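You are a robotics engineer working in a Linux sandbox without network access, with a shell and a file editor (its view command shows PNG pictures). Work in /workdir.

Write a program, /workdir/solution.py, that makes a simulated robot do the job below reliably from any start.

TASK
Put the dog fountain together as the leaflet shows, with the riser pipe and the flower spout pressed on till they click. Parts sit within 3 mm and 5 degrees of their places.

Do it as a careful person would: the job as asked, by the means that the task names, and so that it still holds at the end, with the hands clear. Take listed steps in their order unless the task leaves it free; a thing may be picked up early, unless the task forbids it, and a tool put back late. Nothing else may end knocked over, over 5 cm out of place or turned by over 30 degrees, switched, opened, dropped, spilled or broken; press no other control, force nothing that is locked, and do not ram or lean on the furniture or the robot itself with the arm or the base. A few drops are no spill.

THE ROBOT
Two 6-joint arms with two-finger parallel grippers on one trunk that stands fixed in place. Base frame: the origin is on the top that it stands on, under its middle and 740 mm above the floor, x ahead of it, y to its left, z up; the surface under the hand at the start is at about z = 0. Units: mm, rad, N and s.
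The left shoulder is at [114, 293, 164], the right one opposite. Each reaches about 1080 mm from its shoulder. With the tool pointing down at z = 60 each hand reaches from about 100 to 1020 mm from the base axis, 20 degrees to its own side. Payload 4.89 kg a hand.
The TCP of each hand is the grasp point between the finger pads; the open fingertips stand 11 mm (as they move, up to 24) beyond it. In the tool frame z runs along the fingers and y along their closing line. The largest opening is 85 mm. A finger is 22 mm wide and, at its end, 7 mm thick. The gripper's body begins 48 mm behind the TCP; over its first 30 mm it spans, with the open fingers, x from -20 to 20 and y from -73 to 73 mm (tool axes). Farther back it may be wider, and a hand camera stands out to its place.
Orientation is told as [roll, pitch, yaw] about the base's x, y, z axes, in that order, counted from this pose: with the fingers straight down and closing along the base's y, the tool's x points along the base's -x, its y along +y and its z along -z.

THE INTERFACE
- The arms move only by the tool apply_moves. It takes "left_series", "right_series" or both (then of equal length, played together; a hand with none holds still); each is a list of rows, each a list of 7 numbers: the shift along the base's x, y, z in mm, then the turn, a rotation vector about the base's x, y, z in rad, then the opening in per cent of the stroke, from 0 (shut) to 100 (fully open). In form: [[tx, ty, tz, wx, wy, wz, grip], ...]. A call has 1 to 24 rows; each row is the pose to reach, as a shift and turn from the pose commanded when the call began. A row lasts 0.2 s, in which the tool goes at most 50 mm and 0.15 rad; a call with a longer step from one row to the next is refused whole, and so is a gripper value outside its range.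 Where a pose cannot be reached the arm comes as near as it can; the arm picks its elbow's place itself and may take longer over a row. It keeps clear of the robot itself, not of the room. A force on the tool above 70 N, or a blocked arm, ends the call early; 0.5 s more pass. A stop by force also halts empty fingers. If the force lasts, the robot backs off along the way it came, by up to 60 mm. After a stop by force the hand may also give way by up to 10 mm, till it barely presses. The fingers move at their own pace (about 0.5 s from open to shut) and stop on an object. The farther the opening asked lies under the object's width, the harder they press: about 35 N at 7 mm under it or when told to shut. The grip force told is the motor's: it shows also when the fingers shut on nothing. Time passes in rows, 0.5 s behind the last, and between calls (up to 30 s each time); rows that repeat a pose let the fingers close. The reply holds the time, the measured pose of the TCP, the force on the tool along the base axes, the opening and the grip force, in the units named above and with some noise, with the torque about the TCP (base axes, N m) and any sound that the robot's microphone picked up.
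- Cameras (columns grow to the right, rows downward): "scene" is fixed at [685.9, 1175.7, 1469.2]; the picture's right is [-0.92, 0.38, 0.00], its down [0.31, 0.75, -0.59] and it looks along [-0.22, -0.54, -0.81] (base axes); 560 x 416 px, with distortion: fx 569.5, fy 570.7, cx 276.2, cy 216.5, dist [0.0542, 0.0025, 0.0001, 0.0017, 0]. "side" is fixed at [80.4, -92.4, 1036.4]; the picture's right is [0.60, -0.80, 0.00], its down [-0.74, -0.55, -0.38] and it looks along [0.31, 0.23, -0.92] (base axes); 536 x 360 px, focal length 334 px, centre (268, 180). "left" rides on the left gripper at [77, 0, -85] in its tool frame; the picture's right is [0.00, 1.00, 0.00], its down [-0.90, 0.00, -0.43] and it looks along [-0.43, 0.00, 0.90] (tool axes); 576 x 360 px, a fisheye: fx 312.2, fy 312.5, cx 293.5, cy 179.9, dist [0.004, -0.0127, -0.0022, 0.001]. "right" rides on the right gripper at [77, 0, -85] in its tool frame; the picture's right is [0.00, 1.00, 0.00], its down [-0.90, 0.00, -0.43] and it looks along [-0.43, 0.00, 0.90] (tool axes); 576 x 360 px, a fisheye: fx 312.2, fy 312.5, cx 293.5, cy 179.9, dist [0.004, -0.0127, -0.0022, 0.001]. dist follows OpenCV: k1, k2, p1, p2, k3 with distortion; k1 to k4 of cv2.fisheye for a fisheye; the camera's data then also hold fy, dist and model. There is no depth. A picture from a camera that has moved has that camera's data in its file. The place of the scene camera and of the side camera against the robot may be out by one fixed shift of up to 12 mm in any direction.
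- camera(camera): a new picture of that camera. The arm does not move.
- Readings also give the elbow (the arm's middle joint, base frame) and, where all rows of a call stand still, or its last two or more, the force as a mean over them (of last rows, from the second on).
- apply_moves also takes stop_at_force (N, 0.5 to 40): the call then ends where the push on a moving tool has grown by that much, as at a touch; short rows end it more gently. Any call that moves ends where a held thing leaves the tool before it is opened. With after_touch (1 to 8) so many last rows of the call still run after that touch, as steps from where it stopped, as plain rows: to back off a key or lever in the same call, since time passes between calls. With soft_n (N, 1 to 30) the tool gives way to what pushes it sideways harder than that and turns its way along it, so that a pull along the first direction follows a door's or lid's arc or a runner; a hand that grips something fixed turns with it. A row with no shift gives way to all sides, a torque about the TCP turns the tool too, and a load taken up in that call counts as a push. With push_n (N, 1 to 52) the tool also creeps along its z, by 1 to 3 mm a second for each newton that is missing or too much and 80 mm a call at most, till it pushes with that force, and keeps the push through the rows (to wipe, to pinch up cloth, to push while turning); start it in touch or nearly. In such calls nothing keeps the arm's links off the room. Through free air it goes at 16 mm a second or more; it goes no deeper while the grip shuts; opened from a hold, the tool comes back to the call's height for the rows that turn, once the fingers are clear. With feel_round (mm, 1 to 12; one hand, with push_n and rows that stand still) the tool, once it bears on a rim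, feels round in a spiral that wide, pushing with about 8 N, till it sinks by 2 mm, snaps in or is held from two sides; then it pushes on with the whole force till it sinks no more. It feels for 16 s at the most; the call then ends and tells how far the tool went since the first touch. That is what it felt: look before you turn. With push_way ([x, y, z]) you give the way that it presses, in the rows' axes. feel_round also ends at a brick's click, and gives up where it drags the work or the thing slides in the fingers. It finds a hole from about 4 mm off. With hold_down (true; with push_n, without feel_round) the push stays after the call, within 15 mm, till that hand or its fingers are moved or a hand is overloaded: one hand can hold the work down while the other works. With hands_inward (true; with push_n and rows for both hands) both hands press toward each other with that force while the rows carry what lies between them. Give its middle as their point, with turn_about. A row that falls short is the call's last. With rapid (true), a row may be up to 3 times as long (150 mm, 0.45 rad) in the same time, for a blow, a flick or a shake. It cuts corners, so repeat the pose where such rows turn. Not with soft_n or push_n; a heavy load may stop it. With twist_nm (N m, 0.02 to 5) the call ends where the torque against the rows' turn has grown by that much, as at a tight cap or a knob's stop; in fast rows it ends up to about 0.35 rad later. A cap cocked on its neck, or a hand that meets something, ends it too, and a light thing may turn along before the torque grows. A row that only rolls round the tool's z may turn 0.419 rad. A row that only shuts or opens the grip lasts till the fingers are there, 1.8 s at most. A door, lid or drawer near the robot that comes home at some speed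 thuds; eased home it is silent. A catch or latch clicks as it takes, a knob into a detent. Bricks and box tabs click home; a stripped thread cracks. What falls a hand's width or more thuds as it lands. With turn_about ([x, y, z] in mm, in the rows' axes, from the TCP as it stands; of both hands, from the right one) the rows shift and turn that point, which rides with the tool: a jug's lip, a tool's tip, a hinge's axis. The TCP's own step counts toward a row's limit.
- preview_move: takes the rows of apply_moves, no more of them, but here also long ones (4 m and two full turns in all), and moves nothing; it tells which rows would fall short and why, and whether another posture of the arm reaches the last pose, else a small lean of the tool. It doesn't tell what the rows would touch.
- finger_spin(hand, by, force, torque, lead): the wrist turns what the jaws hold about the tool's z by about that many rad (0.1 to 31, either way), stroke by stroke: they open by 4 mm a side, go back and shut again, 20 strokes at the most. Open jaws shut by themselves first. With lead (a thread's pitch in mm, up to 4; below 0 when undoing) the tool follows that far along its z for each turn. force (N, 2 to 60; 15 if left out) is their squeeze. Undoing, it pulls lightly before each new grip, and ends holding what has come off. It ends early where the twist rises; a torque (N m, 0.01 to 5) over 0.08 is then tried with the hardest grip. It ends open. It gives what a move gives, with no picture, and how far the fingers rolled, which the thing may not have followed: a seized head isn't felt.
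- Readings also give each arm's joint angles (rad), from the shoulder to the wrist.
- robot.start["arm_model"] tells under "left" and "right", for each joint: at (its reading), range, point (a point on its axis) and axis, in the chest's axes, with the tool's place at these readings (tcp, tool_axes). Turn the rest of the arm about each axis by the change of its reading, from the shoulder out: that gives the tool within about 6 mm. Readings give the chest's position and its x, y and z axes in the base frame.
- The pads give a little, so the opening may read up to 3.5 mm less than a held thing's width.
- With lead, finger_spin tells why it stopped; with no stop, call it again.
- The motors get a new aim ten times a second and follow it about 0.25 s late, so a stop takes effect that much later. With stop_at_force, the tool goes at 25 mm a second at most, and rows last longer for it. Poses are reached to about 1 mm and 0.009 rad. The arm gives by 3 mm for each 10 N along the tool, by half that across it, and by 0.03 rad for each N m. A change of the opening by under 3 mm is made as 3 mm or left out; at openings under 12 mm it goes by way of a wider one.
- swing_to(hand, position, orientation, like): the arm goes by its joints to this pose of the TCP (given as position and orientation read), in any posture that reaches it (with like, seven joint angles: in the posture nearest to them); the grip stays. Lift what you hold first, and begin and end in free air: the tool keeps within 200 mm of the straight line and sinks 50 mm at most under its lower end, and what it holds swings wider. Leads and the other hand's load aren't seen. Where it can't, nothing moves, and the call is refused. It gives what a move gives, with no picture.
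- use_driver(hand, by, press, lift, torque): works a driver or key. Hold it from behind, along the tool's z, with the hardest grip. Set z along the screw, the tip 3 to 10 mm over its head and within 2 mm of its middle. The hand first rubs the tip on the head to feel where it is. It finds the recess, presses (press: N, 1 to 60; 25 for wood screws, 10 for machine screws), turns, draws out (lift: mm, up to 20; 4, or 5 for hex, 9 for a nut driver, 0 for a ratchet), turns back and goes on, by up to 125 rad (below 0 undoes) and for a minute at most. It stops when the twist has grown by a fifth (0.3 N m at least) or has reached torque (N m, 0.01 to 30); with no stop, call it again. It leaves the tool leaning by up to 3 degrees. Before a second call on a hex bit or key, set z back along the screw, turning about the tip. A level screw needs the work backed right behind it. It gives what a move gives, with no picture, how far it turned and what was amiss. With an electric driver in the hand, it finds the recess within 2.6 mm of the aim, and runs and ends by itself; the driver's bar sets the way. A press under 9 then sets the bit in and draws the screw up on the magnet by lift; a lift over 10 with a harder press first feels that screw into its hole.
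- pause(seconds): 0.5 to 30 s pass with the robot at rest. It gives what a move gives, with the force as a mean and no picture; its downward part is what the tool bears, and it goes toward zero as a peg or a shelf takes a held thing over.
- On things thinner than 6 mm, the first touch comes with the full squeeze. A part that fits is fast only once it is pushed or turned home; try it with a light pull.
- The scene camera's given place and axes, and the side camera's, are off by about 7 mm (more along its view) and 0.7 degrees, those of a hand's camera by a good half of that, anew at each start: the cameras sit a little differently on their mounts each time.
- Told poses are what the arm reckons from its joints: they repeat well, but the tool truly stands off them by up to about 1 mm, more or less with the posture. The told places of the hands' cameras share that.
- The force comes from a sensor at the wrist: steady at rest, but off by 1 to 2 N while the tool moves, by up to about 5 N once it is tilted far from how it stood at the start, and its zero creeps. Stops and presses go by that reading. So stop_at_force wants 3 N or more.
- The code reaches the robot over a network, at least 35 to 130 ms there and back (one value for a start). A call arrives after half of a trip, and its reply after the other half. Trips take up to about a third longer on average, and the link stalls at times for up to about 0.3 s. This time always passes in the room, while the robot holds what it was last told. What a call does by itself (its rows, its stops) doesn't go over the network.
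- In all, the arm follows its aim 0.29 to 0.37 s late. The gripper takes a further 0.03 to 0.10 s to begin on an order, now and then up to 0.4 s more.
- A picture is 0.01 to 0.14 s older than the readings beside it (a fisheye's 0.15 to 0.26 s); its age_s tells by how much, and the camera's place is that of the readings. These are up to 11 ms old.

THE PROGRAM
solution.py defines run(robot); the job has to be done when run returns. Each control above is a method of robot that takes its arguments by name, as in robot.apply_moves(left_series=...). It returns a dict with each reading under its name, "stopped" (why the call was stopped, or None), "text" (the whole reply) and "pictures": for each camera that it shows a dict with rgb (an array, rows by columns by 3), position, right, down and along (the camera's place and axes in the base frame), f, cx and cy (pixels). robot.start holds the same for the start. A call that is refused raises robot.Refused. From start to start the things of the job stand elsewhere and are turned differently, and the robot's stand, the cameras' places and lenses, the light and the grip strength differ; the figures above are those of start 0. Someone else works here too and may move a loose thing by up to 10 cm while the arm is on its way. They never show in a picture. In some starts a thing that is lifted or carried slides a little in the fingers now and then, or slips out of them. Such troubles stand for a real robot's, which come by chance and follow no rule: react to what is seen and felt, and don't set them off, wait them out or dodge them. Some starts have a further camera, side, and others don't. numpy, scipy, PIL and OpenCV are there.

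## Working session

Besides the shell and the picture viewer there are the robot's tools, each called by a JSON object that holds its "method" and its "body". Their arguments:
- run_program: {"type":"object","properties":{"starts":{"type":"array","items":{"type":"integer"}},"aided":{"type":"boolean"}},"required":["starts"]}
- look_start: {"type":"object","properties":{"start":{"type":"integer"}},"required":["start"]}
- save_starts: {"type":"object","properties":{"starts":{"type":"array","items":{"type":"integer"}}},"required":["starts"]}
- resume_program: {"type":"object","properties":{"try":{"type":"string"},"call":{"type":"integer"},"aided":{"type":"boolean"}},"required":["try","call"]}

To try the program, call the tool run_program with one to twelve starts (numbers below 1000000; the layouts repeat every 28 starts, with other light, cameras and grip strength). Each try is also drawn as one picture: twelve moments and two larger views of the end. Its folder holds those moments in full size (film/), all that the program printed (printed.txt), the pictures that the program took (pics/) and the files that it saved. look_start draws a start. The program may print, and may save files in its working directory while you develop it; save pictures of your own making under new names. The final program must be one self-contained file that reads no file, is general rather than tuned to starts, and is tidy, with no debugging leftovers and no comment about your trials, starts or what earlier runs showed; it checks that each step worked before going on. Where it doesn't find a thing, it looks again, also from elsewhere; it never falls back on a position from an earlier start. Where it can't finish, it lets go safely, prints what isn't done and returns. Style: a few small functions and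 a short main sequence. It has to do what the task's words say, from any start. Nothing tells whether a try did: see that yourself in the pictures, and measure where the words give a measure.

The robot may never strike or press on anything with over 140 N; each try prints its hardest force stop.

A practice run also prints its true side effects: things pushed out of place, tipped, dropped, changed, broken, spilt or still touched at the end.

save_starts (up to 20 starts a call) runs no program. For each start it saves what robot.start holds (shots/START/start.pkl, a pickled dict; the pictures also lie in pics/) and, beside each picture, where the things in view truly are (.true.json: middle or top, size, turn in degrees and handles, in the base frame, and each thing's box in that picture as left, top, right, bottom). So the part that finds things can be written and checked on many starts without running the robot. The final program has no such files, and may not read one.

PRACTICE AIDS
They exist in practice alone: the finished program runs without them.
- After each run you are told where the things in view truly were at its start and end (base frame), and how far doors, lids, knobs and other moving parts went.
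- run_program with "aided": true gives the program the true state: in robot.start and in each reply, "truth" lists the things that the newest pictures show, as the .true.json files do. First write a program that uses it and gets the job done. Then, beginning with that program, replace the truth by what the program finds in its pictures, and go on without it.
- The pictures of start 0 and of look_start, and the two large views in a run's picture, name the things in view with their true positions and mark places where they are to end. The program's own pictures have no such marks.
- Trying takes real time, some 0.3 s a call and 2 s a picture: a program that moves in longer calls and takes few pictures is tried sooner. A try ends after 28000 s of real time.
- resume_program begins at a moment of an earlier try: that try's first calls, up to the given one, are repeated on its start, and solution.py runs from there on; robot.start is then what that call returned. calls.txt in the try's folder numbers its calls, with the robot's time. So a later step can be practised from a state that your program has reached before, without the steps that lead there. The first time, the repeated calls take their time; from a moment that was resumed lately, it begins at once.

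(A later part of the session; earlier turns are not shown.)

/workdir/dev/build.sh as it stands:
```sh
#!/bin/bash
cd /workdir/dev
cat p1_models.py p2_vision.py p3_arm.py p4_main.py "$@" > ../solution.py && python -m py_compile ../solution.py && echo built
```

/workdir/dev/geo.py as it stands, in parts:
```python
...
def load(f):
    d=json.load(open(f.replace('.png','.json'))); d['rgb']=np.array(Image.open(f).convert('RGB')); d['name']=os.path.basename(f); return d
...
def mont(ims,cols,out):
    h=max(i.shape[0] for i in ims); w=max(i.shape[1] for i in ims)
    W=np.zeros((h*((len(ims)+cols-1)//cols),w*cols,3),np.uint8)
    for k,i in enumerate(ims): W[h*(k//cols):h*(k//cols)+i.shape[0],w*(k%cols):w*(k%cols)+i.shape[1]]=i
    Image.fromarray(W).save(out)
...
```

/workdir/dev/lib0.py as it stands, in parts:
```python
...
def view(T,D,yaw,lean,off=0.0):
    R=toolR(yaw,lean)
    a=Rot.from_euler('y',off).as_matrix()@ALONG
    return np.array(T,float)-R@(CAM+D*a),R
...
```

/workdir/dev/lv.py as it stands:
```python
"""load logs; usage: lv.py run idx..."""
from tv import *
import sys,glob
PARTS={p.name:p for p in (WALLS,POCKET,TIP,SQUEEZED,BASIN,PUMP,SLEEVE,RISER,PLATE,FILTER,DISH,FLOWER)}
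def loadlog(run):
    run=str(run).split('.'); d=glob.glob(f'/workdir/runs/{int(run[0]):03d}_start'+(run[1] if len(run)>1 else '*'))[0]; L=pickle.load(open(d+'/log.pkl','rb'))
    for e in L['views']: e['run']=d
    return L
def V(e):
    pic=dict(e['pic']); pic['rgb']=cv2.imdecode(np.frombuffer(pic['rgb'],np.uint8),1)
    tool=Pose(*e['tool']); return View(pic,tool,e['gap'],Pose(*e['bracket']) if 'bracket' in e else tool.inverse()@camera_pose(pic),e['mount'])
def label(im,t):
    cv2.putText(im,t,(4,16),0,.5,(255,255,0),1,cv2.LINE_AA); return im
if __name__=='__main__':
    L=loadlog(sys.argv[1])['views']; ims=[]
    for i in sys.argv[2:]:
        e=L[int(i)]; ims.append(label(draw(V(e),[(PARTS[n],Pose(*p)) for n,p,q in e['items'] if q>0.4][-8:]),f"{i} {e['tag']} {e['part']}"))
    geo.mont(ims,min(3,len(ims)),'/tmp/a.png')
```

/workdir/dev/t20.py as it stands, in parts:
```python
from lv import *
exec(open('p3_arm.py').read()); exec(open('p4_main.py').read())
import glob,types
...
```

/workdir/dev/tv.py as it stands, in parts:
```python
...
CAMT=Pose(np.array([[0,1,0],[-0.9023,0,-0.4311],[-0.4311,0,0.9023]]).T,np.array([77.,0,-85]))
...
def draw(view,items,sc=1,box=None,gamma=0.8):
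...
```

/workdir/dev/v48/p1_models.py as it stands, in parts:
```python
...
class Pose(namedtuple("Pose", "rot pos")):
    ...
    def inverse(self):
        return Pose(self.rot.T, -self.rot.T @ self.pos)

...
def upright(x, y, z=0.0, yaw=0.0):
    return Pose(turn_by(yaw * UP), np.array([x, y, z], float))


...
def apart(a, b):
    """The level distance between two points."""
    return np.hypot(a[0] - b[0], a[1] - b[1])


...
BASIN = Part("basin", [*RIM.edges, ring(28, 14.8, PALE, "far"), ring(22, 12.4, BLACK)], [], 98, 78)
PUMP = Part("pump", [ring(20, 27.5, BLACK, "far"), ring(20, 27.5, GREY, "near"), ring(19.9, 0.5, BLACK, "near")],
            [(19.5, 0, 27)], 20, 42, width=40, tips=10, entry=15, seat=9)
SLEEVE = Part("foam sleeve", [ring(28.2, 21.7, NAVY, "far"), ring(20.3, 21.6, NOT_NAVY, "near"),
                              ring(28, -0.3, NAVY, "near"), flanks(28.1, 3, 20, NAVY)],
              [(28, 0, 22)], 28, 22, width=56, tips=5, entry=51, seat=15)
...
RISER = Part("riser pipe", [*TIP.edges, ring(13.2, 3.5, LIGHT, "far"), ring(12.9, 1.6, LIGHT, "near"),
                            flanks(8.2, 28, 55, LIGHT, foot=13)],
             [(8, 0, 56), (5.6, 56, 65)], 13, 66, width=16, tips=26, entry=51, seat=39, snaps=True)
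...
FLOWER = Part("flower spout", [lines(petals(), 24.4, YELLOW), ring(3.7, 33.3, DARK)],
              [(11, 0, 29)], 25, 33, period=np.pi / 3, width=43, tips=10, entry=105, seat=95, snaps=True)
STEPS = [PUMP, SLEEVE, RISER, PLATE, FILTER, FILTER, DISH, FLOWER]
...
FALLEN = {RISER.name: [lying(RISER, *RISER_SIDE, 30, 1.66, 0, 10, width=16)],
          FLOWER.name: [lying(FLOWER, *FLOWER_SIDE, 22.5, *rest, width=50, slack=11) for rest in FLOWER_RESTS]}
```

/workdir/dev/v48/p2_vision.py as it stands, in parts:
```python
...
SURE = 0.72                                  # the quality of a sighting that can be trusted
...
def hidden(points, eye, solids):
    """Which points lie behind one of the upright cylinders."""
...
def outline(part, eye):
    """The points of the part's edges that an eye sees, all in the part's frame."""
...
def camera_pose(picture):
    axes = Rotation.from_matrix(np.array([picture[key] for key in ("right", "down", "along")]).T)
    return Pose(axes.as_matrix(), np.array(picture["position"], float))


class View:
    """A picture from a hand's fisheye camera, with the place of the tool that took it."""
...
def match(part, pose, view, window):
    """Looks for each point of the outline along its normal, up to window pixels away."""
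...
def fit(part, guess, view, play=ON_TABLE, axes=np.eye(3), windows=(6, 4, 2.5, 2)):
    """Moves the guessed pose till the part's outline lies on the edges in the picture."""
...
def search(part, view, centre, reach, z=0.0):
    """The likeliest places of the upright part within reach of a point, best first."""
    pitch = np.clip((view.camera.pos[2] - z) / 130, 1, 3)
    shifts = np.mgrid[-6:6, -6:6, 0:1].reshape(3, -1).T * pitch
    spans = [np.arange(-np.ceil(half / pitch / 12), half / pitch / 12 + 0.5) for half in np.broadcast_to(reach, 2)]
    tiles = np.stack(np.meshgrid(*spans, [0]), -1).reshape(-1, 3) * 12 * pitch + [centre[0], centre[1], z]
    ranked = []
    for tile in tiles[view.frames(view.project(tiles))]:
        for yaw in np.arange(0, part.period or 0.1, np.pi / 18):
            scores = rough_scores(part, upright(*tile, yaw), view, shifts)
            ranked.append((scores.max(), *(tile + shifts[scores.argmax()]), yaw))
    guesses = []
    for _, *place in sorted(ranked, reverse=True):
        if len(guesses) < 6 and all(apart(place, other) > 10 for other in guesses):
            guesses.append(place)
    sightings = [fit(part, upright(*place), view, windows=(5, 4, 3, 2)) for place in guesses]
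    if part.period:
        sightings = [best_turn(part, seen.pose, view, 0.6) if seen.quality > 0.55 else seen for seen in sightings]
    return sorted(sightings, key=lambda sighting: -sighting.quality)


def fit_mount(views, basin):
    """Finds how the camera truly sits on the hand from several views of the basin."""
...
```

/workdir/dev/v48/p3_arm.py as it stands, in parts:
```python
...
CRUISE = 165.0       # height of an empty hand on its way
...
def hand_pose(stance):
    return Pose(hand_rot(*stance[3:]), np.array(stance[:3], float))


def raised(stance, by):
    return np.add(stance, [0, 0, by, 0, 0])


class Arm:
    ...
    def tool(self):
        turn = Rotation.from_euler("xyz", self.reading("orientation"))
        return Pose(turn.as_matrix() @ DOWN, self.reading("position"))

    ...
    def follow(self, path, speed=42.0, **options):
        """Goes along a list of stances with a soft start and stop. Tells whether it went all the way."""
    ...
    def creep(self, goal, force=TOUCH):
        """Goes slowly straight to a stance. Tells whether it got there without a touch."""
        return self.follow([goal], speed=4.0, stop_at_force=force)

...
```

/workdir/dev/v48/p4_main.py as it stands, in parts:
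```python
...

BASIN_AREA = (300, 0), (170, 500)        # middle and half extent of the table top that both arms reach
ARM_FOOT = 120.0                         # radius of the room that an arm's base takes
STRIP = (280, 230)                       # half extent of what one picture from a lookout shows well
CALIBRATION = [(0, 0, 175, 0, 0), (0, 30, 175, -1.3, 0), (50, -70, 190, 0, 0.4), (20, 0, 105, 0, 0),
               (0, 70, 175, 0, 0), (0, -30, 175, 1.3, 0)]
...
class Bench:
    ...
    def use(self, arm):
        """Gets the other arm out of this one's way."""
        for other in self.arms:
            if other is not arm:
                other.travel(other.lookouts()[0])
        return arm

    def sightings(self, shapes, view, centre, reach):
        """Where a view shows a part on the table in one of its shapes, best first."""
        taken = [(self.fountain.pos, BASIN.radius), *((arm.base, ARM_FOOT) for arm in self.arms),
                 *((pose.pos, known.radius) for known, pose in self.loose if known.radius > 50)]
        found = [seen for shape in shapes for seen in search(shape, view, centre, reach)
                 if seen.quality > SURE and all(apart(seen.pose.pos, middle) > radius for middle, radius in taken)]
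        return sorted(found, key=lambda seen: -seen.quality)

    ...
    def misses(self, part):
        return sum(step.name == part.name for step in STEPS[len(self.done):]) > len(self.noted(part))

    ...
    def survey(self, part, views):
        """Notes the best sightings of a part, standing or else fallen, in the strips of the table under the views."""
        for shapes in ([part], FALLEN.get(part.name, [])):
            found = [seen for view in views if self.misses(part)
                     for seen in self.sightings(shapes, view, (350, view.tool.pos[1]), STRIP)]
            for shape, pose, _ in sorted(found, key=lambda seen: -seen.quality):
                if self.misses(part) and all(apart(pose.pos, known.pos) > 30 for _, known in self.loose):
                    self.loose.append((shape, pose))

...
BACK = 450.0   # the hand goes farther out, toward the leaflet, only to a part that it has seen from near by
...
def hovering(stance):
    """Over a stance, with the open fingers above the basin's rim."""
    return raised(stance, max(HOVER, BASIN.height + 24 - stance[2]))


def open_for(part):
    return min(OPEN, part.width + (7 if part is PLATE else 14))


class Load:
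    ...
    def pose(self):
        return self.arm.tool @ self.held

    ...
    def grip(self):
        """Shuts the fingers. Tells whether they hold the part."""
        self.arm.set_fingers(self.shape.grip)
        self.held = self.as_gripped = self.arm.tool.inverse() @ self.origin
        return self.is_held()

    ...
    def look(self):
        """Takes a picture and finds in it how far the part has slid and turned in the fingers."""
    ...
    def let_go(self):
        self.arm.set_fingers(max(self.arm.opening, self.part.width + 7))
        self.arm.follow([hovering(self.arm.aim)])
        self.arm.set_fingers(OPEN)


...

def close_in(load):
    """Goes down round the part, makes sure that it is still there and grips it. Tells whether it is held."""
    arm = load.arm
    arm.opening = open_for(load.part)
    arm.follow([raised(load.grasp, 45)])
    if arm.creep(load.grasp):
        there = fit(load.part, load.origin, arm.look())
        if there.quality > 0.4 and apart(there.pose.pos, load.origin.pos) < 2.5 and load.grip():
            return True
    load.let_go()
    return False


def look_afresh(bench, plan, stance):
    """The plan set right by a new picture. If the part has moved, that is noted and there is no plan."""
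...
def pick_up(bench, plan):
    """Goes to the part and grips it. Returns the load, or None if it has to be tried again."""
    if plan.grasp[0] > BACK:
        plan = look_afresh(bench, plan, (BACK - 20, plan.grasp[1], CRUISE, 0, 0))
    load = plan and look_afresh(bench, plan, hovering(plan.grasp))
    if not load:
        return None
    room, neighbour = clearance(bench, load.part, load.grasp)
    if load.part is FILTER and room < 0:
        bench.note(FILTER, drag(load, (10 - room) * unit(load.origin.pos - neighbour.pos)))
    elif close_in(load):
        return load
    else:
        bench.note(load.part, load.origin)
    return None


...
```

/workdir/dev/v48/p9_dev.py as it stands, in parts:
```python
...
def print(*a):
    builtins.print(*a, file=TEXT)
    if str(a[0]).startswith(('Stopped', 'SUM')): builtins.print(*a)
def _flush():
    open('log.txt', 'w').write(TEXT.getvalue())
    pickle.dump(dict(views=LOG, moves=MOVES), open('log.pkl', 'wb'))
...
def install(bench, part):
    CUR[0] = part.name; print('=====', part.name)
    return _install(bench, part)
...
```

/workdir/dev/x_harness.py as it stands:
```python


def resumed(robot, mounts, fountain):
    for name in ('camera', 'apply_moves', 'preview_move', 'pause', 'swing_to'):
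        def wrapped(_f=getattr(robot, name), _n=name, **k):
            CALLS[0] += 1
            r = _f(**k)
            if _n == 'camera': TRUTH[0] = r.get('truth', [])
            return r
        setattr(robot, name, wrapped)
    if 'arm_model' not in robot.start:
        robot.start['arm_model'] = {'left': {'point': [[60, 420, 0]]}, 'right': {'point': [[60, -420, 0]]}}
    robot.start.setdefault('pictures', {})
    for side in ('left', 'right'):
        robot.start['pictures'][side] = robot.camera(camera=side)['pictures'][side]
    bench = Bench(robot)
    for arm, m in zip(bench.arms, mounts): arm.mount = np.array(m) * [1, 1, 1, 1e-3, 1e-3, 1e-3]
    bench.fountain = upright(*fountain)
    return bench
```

View /tmp/b.png

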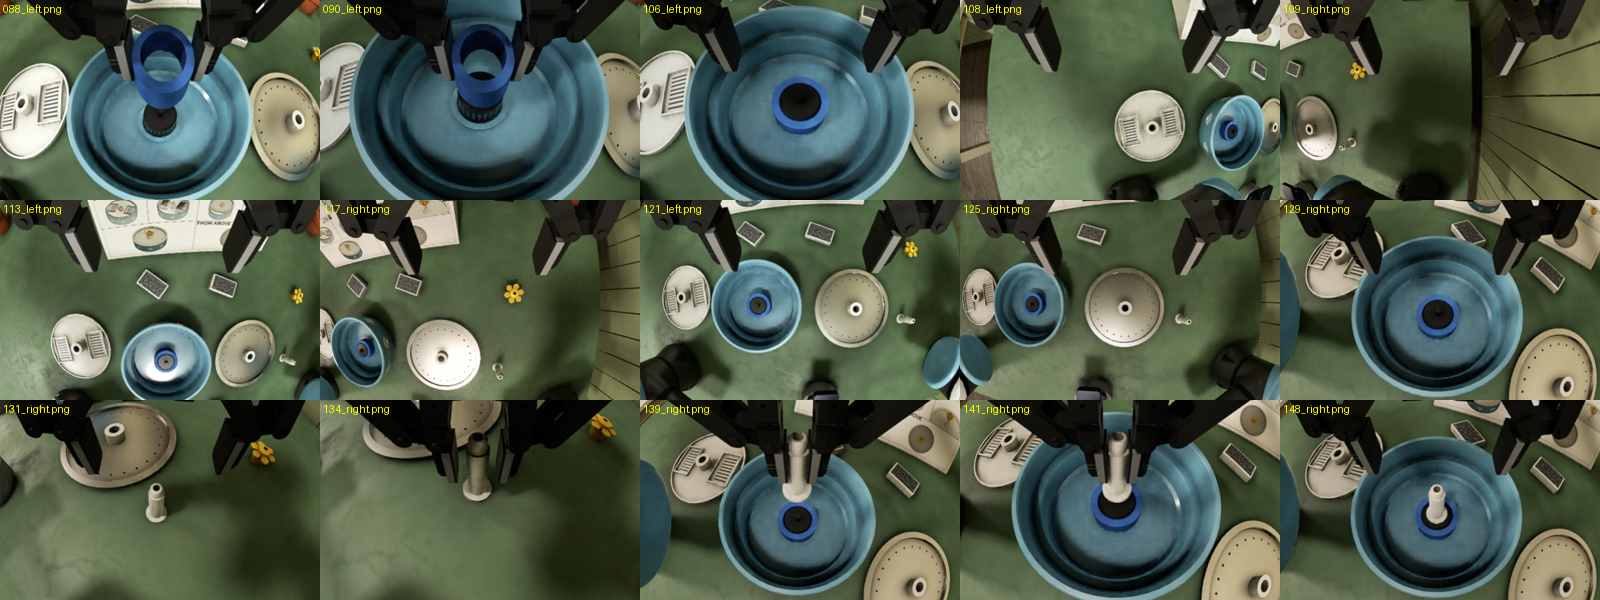

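View /tmp/c.png

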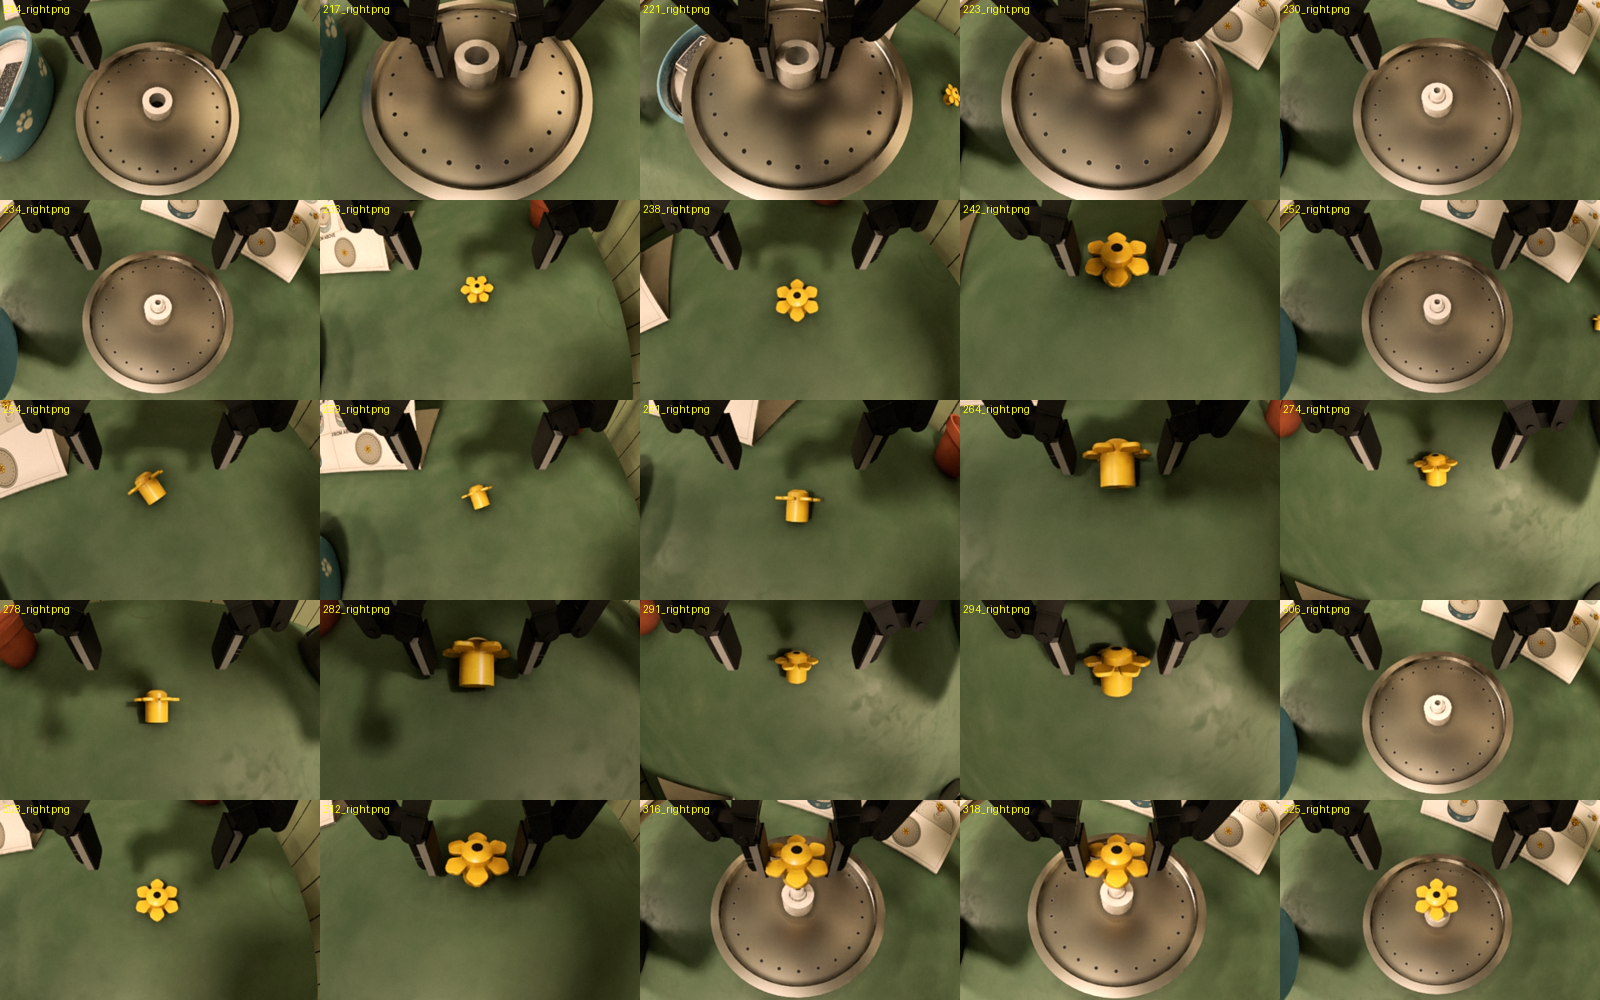

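```bash
cd /workdir/dev; cat > t36.py <<'E'
import glob,re,pickle,ast,sys,numpy as np
R={}
for d in sorted(sum([glob.glob(f'/workdir/runs/{int(a):03d}_start*') for a in sys.argv[1:]],[])):
    try: T=open(d+'/log.txt').read().split('=====')[0].split('\n')
    except FileNotFoundError: continue
    L=pickle.load(open(d+'/log.pkl','rb'))['views']
    truth={}
    for e in L:
        if e['tag']=='calibrate':
            for t in e['truth']: truth[(t['name'],round(t['centre'][0]/20),round(t['centre'][1]/20))]=t
    per={}
    for l in T:
        m=re.match(r'\s+search (\d+) ([a-z ]+) (\[.*\]) ',l)
        if not m or m.group(2)=='basin': continue
        for pos,yaw,q in ast.literal_eval(m.group(3)):
            hit=[k for k,t in truth.items() if m.group(2) in k[0] and np.hypot(*np.subtract(t['centre'][:2],pos))<12]
            per.setdefault(m.group(2),[[],[]])[0 if hit else 1].append((q,pos))
    for n,(g,b) in per.items(): R.setdefault(n,[]).append((max(g,default=(0,))[0],max(b,default=(0,0)),d[-11:]))
for n,v in R.items():
    print(n,len(v),'true best, lowest:',sorted(x[0] for x in v)[:8],'false, highest:',sorted((x[1] for x in v),key=lambda x:-x[0])[:5])
E
python t36.py 29 39 40 44 46
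```

```text
drinking dish 56 true best, lowest: [0.8, 0.82, 0.82, 0.83, 0.83, 0.84, 0.84, 0.84] false, highest: [(0.52, [597.9, -660.2]), (0.44, [229.8, 167.7]), (0.43, [193.8, 164.9]), (0.42, [319.5, 119.1]), (0.41, [301.2, 134.8])]
filter plate 56 true best, lowest: [0.94, 0.96, 0.96, 0.97, 0.97, 0.97, 0.99, 0.99] false, highest: [(0.44, [294.6, 388.1]), (0.42, [307.0, 390.9]), (0.41, [261.8, 397.4]), (0.4, [260.3, 386.6]), (0.4, [305.7, 375.3])]
carbon filter 56 true best, lowest: [0.83, 0.83, 0.85, 0.86, 0.87, 0.89, 0.89, 0.89] false, highest: [(1.0, [420.5, 260.5]), (0.95, [426.2, 300.2]), (0.92, [426.0, 287.0]), (0.9, [425.5, 300.6]), (0.86, [478.9, 25.0])]
foam sleeve 56 true best, lowest: [0.77, 0.78, 0.78, 0.79, 0.81, 0.81, 0.82, 0.82] false, highest: [(0.7, [440.8, 299.6]), (0.6, [429.3, -650.9]), (0.56, [113.8, -425.4]), (0.55, [43.9, -269.9]), (0.52, [118.0, 401.4])]
flower spout 56 true best, lowest: [1.0, 1.0, 1.0, 1.0, 1.0, 1.0, 1.0, 1.0] false, highest: [(0.54, [640.1, 138.2]), (0.53, [471.9, 29.2]), (0.5, [432.9, -720.9]), (0.49, [571.0, 303.7]), (0.47, [642.6, 248.9])]
pump 56 true best, lowest: [0.74, 0.75, 0.81, 0.81, 0.81, 0.82, 0.83, 0.83] false, highest: [(0.75, [326.7, 536.6]), (0.75, [334.4, 542.7]), (0.74, [341.5, 541.9]), (0.74, [327.5, 536.5]), (0.74, [334.8, 541.9])]
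riser pipe 56 true best, lowest: [0.77, 0.8, 0.81, 0.81, 0.81, 0.81, 0.82, 0.82] false, highest: [(0.75, [471.5, 8.3]), (0.74, [576.6, -589.7]), (0.72, [571.0, -22.9]), (0.71, [99.6, 452.1]), (0.71, [585.6, -589.3])]
```

```bash
cd /workdir/dev; cat > uv.py <<'E'
"""views of an unaided try"""
from lv import *
import json
def uviews(run):
    out=[]
    for f in sorted(glob.glob(f'/workdir/runs/{run}/pics/*.png')):
        if '/000_' in f: continue
        p=json.load(open(f[:-4]+'.json')); p['rgb']=np.array(Image.open(f).convert('RGB'))
        v=View(p,camera_pose(p)@CAMT.inverse(),85,CAMT,np.zeros(6)); v.name=f.split('/')[-1][:-4]; out.append(v)
    return out
def ucal(vs,basin):
    for side in('right','left'):
        w=[v for v in vs if side in v.name]; m,b=fit_mount(w[1:8],upright(*basin))
        for v in w: v.mount=m
        print(side,m*[1,1,1,1e3,1e3,1e3],b.pos)
E
cat > t37.py <<'E'
from uv import *
vs=uviews('048_start1005'); ucal(vs,(253,150)); ims=[]
for v in vs:
    if v.tool.pos[2]>300:
        r=search(RISER,v,(217,-225),10); w=search(RISER,v,(350,v.tool.pos[1]),(280,230))
        print(v.name,v.tool.pos.round(),[(s.pose.pos[:2].round(),round(s.quality,2)) for s in r[:1]],[(s.pose.pos[:2].round(),round(s.quality,2)) for s in w[:3]])
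        if r: ims.append(draw(v,[(RISER,r[0].pose)],5,(np.array([217,-225,30.]),30)))
geo.mont(ims,len(ims),'/tmp/a.png')
E
python t37.py
```

```text
right [ 1.576  2.517 -5.536  3.384 -5.248 -4.172] [253.398 149.458   0.   ]
left [ 4.249  2.412  7.306  0.287 -3.342 -0.959] [252.88  149.438   0.   ]
004_right [ 371. -460.  319.] [(array([ 217., -225.]), np.float64(0.81))] [(array([ 400., -255.]), np.float64(0.37)), (array([ 395., -269.]), np.float64(0.37)), (array([ 340., -588.]), np.float64(0.33))]
006_right [ 431. -171.  319.] [(array([ 216., -226.]), np.float64(0.77))] [(array([ 411., -253.]), np.float64(0.47)), (array([417., -15.]), np.float64(0.43)), (array([ 640., -107.]), np.float64(0.42))]
023_left [369. 459. 319.] [] [(array([101., 452.]), np.float64(0.6)), (array([284., 336.]), np.float64(0.56)), (array([245., 450.]), np.float64(0.53))]
026_left [430. 169. 320.] [(array([ 215., -227.]), np.float64(0.83))] [(array([427., 153.]), np.float64(0.52)), (array([612., -25.]), np.float64(0.52)), (array([449.,  18.]), np.float64(0.46))]
108_left [369. 459. 319.] [] [(array([243., 449.]), np.float64(0.59)), (array([284., 336.]), np.float64(0.54)), (array([100., 452.]), np.float64(0.54))]
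109_right [ 370. -460.  319.] [(array([ 217., -225.]), np.float64(0.75))] [(array([ 586., -587.]), np.float64(0.52)), (array([  90., -345.]), np.float64(0.31)), (array([ 102., -535.]), np.float64(0.3))]
113_left [430. 169. 319.] [(array([ 216., -226.]), np.float64(0.84))] [(array([614., -27.]), np.float64(0.58)), (array([427., 153.]), np.float64(0.55)), (array([303., 306.]), np.float64(0.47))]
117_right [ 430. -170.  319.] [(array([ 216., -227.]), np.float64(0.8))] [(array([419., -10.]), np.float64(0.51)), (array([ 410., -253.]), np.float64(0.46)), (array([ 637., -108.]), np.float64(0.42))]
121_left [300.  59. 319.] [(array([ 216., -227.]), np.float64(0.96))] [(array([418., -16.]), np.float64(0.67)), (array([433.,  29.]), np.float64(0.6)), (array([442., 169.]), np.float64(0.45))]
125_right [300. -60. 319.] [(array([ 217., -227.]), np.float64(0.81))] [(array([ 217., -227.]), np.float64(0.81)), (array([430., -24.]), np.float64(0.42)), (array([423.,   2.]), np.float64(0.4))]
```

View /tmp/a.png

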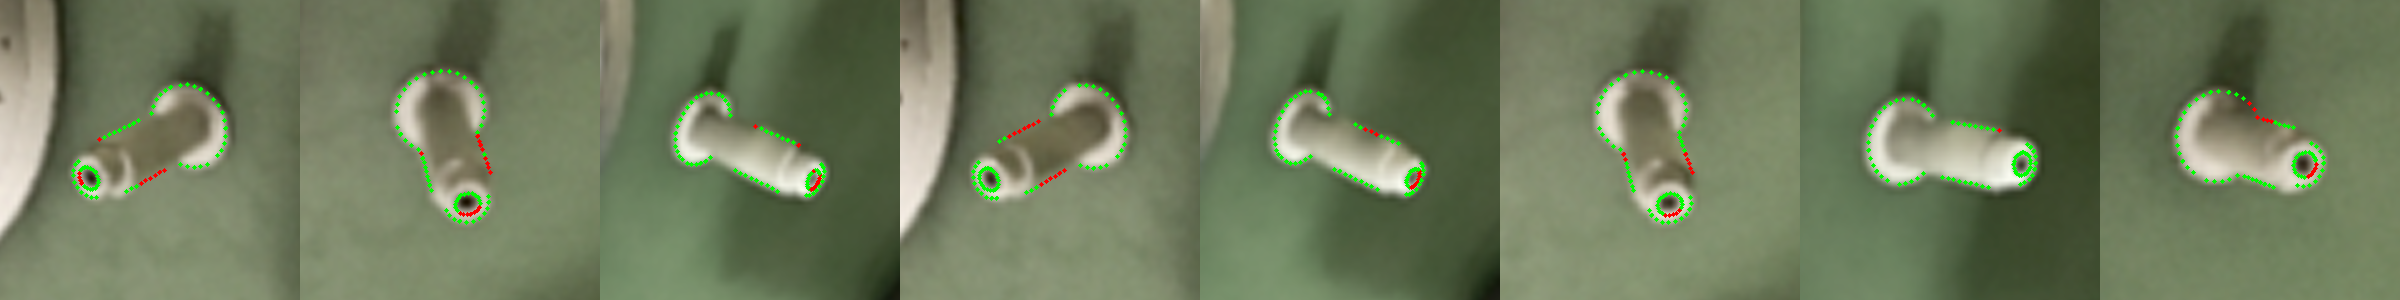

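```bash
cd /workdir/dev; nproc; python - <<'E'
s=open('p2_vision.py').read()
a="        if len(guesses) < 6 and all(apart(place, other) > 10 for other in guesses):"
assert a in s
s=s.replace(a,"        if len(guesses) < 6 + len(tiles) // 10 and all(apart(place, other) > 10 for other in guesses):")
open('p2_vision.py','w').write(s)
E
python t37.py | cut -c1-220
cat > t38.py <<'E'
from lv import *
import os
from multiprocessing import Pool
cv2.setNumThreads(1)
def job(d):
    L=pickle.load(open(d+'/log.pkl','rb'))['views']; vs=[]; truth={}
    for e in L:
        if e['tag']!='calibrate': continue
        for t in e['truth']: truth[(t['name'],round(t['centre'][0]/20),round(t['centre'][1]/20))]=t
        if e['tool'][1][2]<300: continue
        e['mount']=[x['mount'] for x in L if x['side']==e['side'] and x['mount'].any()][-1]
        vs.append(V(e))
    out={}
    big=[t for t in truth.values() if any(k in t['name'] for k in('basin','plate','dish'))]
    for p in (RISER,PUMP,SLEEVE,FLOWER):
        g,b=[0],[(0,0)]
        for v in vs:
            for s in search(p,v,(350,v.tool.pos[1]),(280,230)):
                if any(apart(s.pose.pos,t['centre'])<t['size'][0]/2 for t in big) or min(apart(s.pose.pos,(60,y)) for y in(420,-420))<120: continue
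                if any(p.name in k[0] and apart(t['centre'],s.pose.pos)<25 for k,t in truth.items()): g.append(round(s.quality,2))
                else: b.append((round(float(s.quality),2),s.pose.pos[:2].round().tolist()))
        out[p.name]=(float(max(g)),sum(x>0.72 for x in g),max(b,key=lambda x:x[0]),d[-11:])
    return out
ds=[d for d in sorted(sum([glob.glob(f'/workdir/runs/{int(a):03d}_start*') for a in sys.argv[1:]],[])) if os.path.exists(d+'/log.pkl')]
R=Pool(4).map(job,ds)
for n in R[0]:
    v=[r[n] for r in R]
    print(n,len(v),'lowest true',sorted(x[0] for x in v)[:6],'false>SURE',[(x[2],x[0]) for x in v if x[2][0]>0.7])
E
time python t38.py 39 40 44 46
```

```text
2
right [ 1.576  2.517 -5.536  3.384 -5.248 -4.172] [253.398 149.458   0.   ]
left [ 4.249  2.412  7.306  0.287 -3.342 -0.959] [252.88  149.438   0.   ]
004_right [ 371. -460.  319.] [(array([ 217., -225.]), np.float64(0.81))] [(array([ 104., -388.]), np.float64(0.58)), (array([ 102., -455.]), np.float64(0.48)), (array([ 574., -588.]), np.float64(0.46))]
006_right [ 431. -171.  319.] [(array([ 216., -226.]), np.float64(0.77))] [(array([ 216., -226.]), np.float64(0.77)), (array([564., -19.]), np.float64(0.64)), (array([ 411., -253.]), np.float64(0.47))]
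023_left [369. 459. 319.] [] [(array([ 85., 411.]), np.float64(0.63)), (array([101., 452.]), np.float64(0.6)), (array([284., 336.]), np.float64(0.56))]
026_left [430. 169. 320.] [(array([ 215., -227.]), np.float64(0.83))] [(array([427., 153.]), np.float64(0.52)), (array([612., -25.]), np.float64(0.52)), (array([335., 180.]), np.float64(0.47))]
108_left [369. 459. 319.] [] [(array([ 86., 411.]), np.float64(0.61)), (array([243., 449.]), np.float64(0.59)), (array([284., 336.]), np.float64(0.54))]
109_right [ 370. -460.  319.] [(array([ 217., -225.]), np.float64(0.75))] [(array([ 586., -587.]), np.float64(0.52)), (array([ 170., -549.]), np.float64(0.42)), (array([ 392., -540.]), np.float64(0.39))]
113_left [430. 169. 319.] [(array([ 216., -226.]), np.float64(0.84))] [(array([614., -27.]), np.float64(0.58)), (array([427., 153.]), np.float64(0.55)), (array([455., 191.]), np.float64(0.53))]
117_right [ 430. -170.  319.] [(array([ 216., -227.]), np.float64(0.8))] [(array([ 216., -227.]), np.float64(0.8)), (array([426.,  12.]), np.float64(0.56)), (array([566., -19.]), np.float64(0.54))]
121_left [300.  59. 319.] [(array([ 216., -227.]), np.float64(0.96))] [(array([418., -16.]), np.float64(0.67)), (array([433.,  29.]), np.float64(0.6)), (array([442., 169.]), np.float64(0.45))]
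125_right [300. -60. 319.] [(array([ 217., -227.]), np.float64(0.81))] [(array([ 217., -227.]), np.float64(0.81)), (array([247., 150.]), np.float64(0.52)), (array([178., 104.]), np.float64(0.48))]
riser pipe 44 lowest true [0.77, 0.8, 0.81, 0.81, 0.81, 0.81] false>SURE [((0.71, [586.0, -589.0]), 0.88), ((0.74, [577.0, -590.0]), 0.88), ((0.71, [469.0, -3.0]), 0.87), ((0.75, [472.0, 8.0]), 0.88), ((0.72, [534.0, -618.0]), 0.99), ((0.71, [129.0, -312.0]), 1.0)]
pump 44 lowest true [0.74, 0.75, 0.81, 0.81, 0.82, 0.83] false>SURE [((0.75, [619.0, 365.0]), 0.91), ((0.71, [467.0, 428.0]), 0.9), ((0.71, [453.0, 527.0]), 0.93), ((0.72, [426.0, 502.0]), 0.87), ((0.74, [335.0, 542.0]), 0.9), ((0.71, [471.0, 419.0]), 0.93), ((0.74, [404.0, 516.0]), 0.93), ((0.71, [424.0, 524.0]), 0.81), ((0.71, [441.0, 516.0]), 0.86), ((0.71, [448.0, 506.0]), 0.97), ((0.72, [361.0, 560.0]), 1.0), ((0.74, [341.0, 542.0]), 0.96), ((0.71, [405.0, 569.0]), 0.83), ((0.72, [397.0, 544.0]), 0.93), ((0.71, [406.0, 550.0]), 0.97), ((0.72, [384.0, 550.0]), 0.9), ((0.71, [426.0, 551.0]), 0.9), ((0.71, [405.0, 570.0]), 0.89), ((0.73, [601.0, 277.0]), 0.96), ((0.72, [406.0, 536.0]), 1.0), ((0.71, [377.0, 572.0]), 0.82), ((0.75, [327.0, 537.0]), 0.92), ((0.71, [453.0, 526.0]), 0.9), ((0.71, [438.0, 297.0]), 0.96), ((0.71, [465.0, 491.0]), 0.9), ((0.76, [433.0, 316.0]), 0.97), ((0.73, [471.0, 21.0]), 0.99), ((0.75, [334.0, 543.0]), 0.91), ((0.74, [403.0, 515.0]), 0.74)]
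foam sleeve 44 lowest true [0.77, 0.78, 0.78, 0.81, 0.82, 0.82] false>SURE [((0.86, [486.0, -626.0]), 1.0), ((0.75, [436.0, -696.0]), 1.0)]
flower spout 44 lowest true [1.0, 1.0, 1.0, 1.0, 1.0, 1.0] false>SURE []
real	6m26.337s
user	12m41.189s
sys	0m0.551s
```

```bash
cd /workdir/dev; cat > ed.py <<'E'
def sub(f, pairs):
    s=open(f).read()
    for a,b in pairs:
        assert s.count(a)==1,(f,a,s.count(a))
        s=s.replace(a,b)
    open(f,'w').write(s)
E
python - <<'E'
from ed import sub
sub('p4_main.py',[
('''BASIN_AREA = (300, 0), (170, 500)        # middle and half extent of the table top that both arms reach
ARM_FOOT = 120.0                         # radius of the room that an arm's base takes
STRIP = (280, 230)                       # half extent of what one picture from a lookout shows well
''','''TABLE = np.array([(20, -470), (620, 710)])  # corners of the table top that lies clear of the walls
BASIN_AREA = (300, 0), (170, 500)           # middle and half extent of what both arms reach
STRIP = (300, 230)                          # half extent of what one picture from a lookout shows well
ARM_FOOT = 120.0                            # radius of the room that an arm's base takes
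'''),
('''                 if seen.quality > SURE and all(apart(seen.pose.pos, middle) > radius for middle, radius in taken)]
''','''                 if seen.quality > SURE and np.all(np.clip(seen.pose.pos[:2], *TABLE) == seen.pose.pos[:2])
                 and all(apart(seen.pose.pos, middle) > radius for middle, radius in taken)]
'''),
('''        for shapes in ([part], FALLEN.get(part.name, [])):
            found = [seen for view in views if self.misses(part)
                     for seen in self.sightings(shapes, view, (350, view.tool.pos[1]), STRIP)]
''','''        middles = [np.clip(view.tool.pos[:2], TABLE[0] + STRIP, TABLE[1] - STRIP) for view in views]
        for shapes in ([part], FALLEN.get(part.name, [])):
            found = [seen for view, middle in zip(views, middles) if self.misses(part)
                     for seen in self.sightings(shapes, view, middle, STRIP)]
'''),
('''def close_in(load):
    """Goes down round the part, makes sure that it is still there and grips it. Tells whether it is held."""
    arm = load.arm
    arm.opening = open_for(load.part)
    arm.follow([raised(load.grasp, 45)])
    if arm.creep(load.grasp):
        there = fit(load.part, load.origin, arm.look())
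        if there.quality > 0.4 and apart(there.pose.pos, load.origin.pos) < 2.5 and load.grip():
            return True
    load.let_go()
    return False
''','''def in_sight(bench, plan, stance):
    """The share of the part's outline that the camera at a stance sees past the basin."""
    eye, into = (hand_pose(stance) @ plan.arm.bracket).pos, bench.fountain.inverse()
    points = plan.origin(outline(plan.part, plan.origin.inverse()(eye)).points)
    return 1 - hidden(into(points), into(eye), [(BASIN.radius, 0, BASIN.height)]).mean()


def viewpoint(bench, plan):
    """Over the grasp; where the basin hides the part from there, with the camera turned to another side."""
    over = hovering(plan.grasp)
    if in_sight(bench, plan, over) > 0.85:
        return over
    turned = [np.r_[over[:2], over[2] + 30, yaw, 0] for yaw in (0, 0.9, -0.9, 1.7, -1.7)]
    return max(turned, key=lambda stance: in_sight(bench, plan, stance))


def close_in(bench, load):
    """Goes down round the part, makes sure that it is still there and grips it. Tells whether it is held."""
    arm = load.arm
    arm.opening = open_for(load.part)
    arm.follow([hovering(load.grasp), raised(load.grasp, 45)])
    if arm.creep(load.grasp):
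        seen = fit(load.part, load.origin, arm.look())
        there = seen.quality > 0.4 and apart(seen.pose.pos, load.origin.pos) < 2.5
        if (there or in_sight(bench, load, load.grasp) < 0.6) and load.grip():
            return True
    load.let_go()
    return False
'''),
('''    if plan.grasp[0] > BACK:
        plan = look_afresh(bench, plan, (BACK - 20, plan.grasp[1], CRUISE, 0, 0))
    load = plan and look_afresh(bench, plan, hovering(plan.grasp))
''','''    short = (BACK - 20, plan.grasp[1], CRUISE, 0, 0)
    if plan.grasp[0] > BACK and in_sight(bench, plan, short) > 0.85:
        plan = look_afresh(bench, plan, short)
    load = plan and look_afresh(bench, plan, viewpoint(bench, plan))
'''),
("    elif close_in(load):","    elif close_in(bench, load):"),
])
E
python - <<'E'
from uv import *
vs=uviews('048_start1010')
for v in vs[:24]: print(v.name,v.tool.pos.round(),end=' | ')
r=[v for v in vs if 'right' in v.name]; l=[v for v in vs if 'left' in v.name]
print()
print(fit_mount(r[8:15],upright(368,143))[0]*[1,1,1,1e3,1e3,1e3]); print(fit_mount(l[1:8],upright(368,143))[0]*[1,1,1,1e3,1e3,1e3])
E
```

```text
004_right [ 369. -459.  320.] | 006_right [ 428. -169.  319.] | 009_right [270. 145. 174.] | 011_right [270. 175. 174.] | 014_right [319.  74. 189.] | 016_right [290. 145. 104.] | 018_right [270. 215. 174.] | 021_right [270. 114. 174.] | 023_right [299. -59. 319.] | 026_right [ 469. -314.  319.] | 029_right [364. 139. 173.] | 031_right [365. 169. 174.] | 034_right [415.  69. 189.] | 036_right [384. 139. 104.] | 038_right [365. 209. 173.] | 041_right [365. 110. 174.] | 043_left [370. 461. 319.] | 046_left [430. 171. 318.] | 048_left [365. 145. 174.] | 051_left [365. 175. 175.] | 053_left [416.  75. 189.] | 056_left [385. 145. 105.] | 058_left [366. 215. 174.]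 | 060_left [365. 115. 174.] | 
[ 4.557 -1.25  -2.265 -4.853  0.257  0.16 ]
[-1.843  2.25   9.834 -0.094  2.582 -4.854]
```

```bash
cd /workdir/dev; cat > x1.py <<'E'

MOUNTS = [[-1.843, 2.25, 9.834, -0.094, 2.582, -4.854], [4.557, -1.25, -2.265, -4.853, 0.257, 0.16]]; FOUNT = [368, 143, 0, 0.087]
def run(robot):
    bench = resumed(robot, MOUNTS, FOUNT)
    bench.done = STEPS[:5]
    try:
        for part in STEPS[5:]:
            install(bench, part); bench.done.append(part)
    except Stuck as t:
        print('Stopped', t)
    finally:
        _flush()
    bench.use(None)
E
./build.sh p9_dev.py x_harness.py x1.py
```

```text
built
```

{"method": "resume_program", "body": {"try": "048_start1010", "call": 191, "aided": true}}

```text
start 1010: the program ran to its end; ended at 489 s after 83 calls; force stops 0; side effects: none; picture: runs/049_start1010/film.png
truly, at the start (base frame, mm): fountain basin middle [276.0, 143.0, 39.0], turned -84.0 degrees; cordless pump middle [195.0, 557.0, 21.0], turned -75.0 degrees; foam sleeve middle [442.0, 517.0, 11.0], turned -78.0 degrees; filter plate middle [273.0, 382.0, 11.0], turned -94.0 degrees; carbon filter middle [449.0, 258.0, 9.0], turned -7.0 degrees; carbon filter middle [491.0, 148.0, 9.0], turned 2.0 degrees; drinking dish middle [259.0, -87.0, 11.0], turned -86.0 degrees; riser pipe middle [236.0, -270.0, 33.0], turned -147.0 degrees; flower spout middle [443.0, -220.0, 17.0], turned 161.0 degrees; leaflet middle [639.0, 145.0, 133.0], turned -89.0 degrees; clay flowerpot middle [675.0, -410.0, 44.0], turned 180.0 degrees
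truly, at the end (base frame, mm): fountain basin middle [368.0, 143.0, 39.0], turned -85.0 degrees; foam sleeve middle [367.0, 143.0, 26.0], turned -77.0 degrees; filter plate middle [367.0, 143.0, 56.0], turned -85.0 degrees; carbon filter middle [371.0, 92.0, 57.0], turned 95.0 degrees; carbon filter middle [362.0, 195.0, 57.0], turned -85.0 degrees; drinking dish middle [367.0, 144.0, 81.0], turned -57.0 degrees; riser pipe middle [367.0, 143.0, 72.0], turned -154.0 degrees; flower spout middle [367.0, 143.0, 112.0], turned -145.0 degrees; clay flowerpot middle [675.0, -410.0, 44.0], turned 180.0 degrees
```

```bash
cd /workdir/dev; awk '/===== drink/{exit} 1' ../runs/049_start1010/log.txt | cut -c1-220; python lv.py 49.1010 0 1 2 3 4 5
```

```text
===== carbon filter
 [5] look 0 last_seen left t=316.0 at [370.1  460.3  319.7   -0.     0.45] gap 84.8 [([371.0, 92.0, 57.0], 95.0, 0, [48.0, 65.0]), ([491.0, 148.0, 9.0], 2.0, 0, [0.0, 17.0])]
      search 0 carbon filter [([62.4, 274.3], 0.421, 0.47), ([64.5, 187.9], 2.731, 0.44), ([90.4, 440.2], 1.56, 0.41)] 6.4s
 [6] look 1 last_seen right t=312.1 at [ 369.7  -459.6   319.7    -0.      0.45] gap 85.2 [([371.0, 92.0, 57.0], 95.0, 0, [48.0, 65.0]), ([491.0, 148.0, 9.0], 2.0, 0, [0.0, 17.0])]
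      search 1 carbon filter [([64.5, -49.6], 2.456, 0.48), ([67.6, -270.0], 2.714, 0.45)] 6.4s
 [8] look 2 last_seen left t=330.8 at [430.   169.9  319.7   -0.     0.45] gap 84.8 [([371.0, 92.0, 57.0], 95.0, 0, [48.0, 65.0]), ([491.0, 148.0, 9.0], 2.0, 0, [0.0, 17.0])]
      search 2 carbon filter [([492.4, 148.3], 0.027, 0.77), ([363.7, 206.4], 0.093, 0.5), ([477.3, 148.1], 0.006, 0.49)] 5.8s
 [12] look 3 find_seat left t=340.3 at [363.8  194.4  136.    -1.49   0.  ] gap 84.8 [([371.0, 92.0, 57.0], 95.0, 0, [48.0, 65.0]), ([491.0, 148.0, 9.0], 2.0, 0, [0.0, 17.0])]
      search 3 basin [([367.6, 141.7], -0.0, 1.0)] 0.1s
      fit pocket [367.25 142.79  45.  ] yaw -1.482 tilt 0.000 q 0.98 in hand [-51.99  -0.32  90.85] 0.003
      fit pocket's walls [366.27 142.71  45.  ] yaw -1.482 tilt 0.000 q 0.97 in hand [-51.99  -1.31  90.85] 0.003
 [15] look 4 look_afresh left t=348.2 at [492.3  148.9  132.3    1.69  -0.  ] gap 84.8 [([371.0, 92.0, 57.0], 95.0, 0, [48.0, 65.0]), ([491.0, 148.0, 9.0], 2.0, 0, [0.0, 17.0])]
      search 4 carbon filter [([491.1, 148.6], 0.036, 1.0), ([491.4, 137.2], 0.034, 0.76), ([501.2, 149.0], 0.037, 0.58)] 0.8s
 [18] look 5 close_in left t=356.5 at [491.5  148.2   23.2    0.03   0.  ] gap 80.0 [([371.0, 92.0, 57.0], 95.0, 0, [48.0, 65.0]), ([491.0, 148.0, 9.0], 2.0, 0, [0.0, 17.0])]
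      fit carbon filter [492.56 148.46   0.  ] yaw 0.020 tilt 0.000 q 0.10 in hand [-1.07  0.32 23.2 ] 0.000
 [22] look 6 bring_over left t=363.4 at [367.7  141.8  147.9   -1.57  -0.  ] gap 66.0 [([371.0, 92.0, 57.0], 95.0, 0, [48.0, 65.0]), ([368.0, 142.0, 129.0], -90.0, 1, [120.0, 138.0])]
      in hand [ 0.   -0.58  3.75] yaw -90.3
      search 6 basin [([367.5, 142.2], -0.0, 1.0), ([367.5, 142.2], -0.0, 1.0)] 0.0s
 [24] look 7 bring_over left t=365.4 at [361.8  194.2   94.    -1.49   0.  ] gap 66.0 [([371.0, 92.0, 57.0], 95.0, 0, [48.0, 65.0]), ([362.0, 195.0, 75.0], -85.0, 1, [66.0, 84.0])]
      in hand [ 0.   -0.58  3.76] yaw -85.1
 [26] move t=368.9 {'stop_at_force': 6.0} at [362.2  194.3   76.2   -1.49   0.  ] gap 66.0 F [ 1.5  0.4 -0.7] ['stopped in row 6 (left hand): touch']
 [30] look 8 is_seated left t=373.4 at [362.4  194.2  140.8   -1.49   0.  ] gap 84.8 [([371.0, 92.0, 57.0], 95.0, 0, [48.0, 65.0]), ([362.0, 195.0, 57.0], -85.0, 0, [48.0, 65.0])]
      search 8 carbon filter [([361.9, 194.3], 1.656, 1.0), ([349.9, 193.3], 1.658, 0.62), ([363.2, 174.8], 1.618, 0.44)] 0.7s
      fit carbon filter [361.87 194.52  48.44] yaw -1.485 tilt 0.000 q 1.00 in hand [ 0.37 -0.41 92.36] 0.000
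   check 1.0
```

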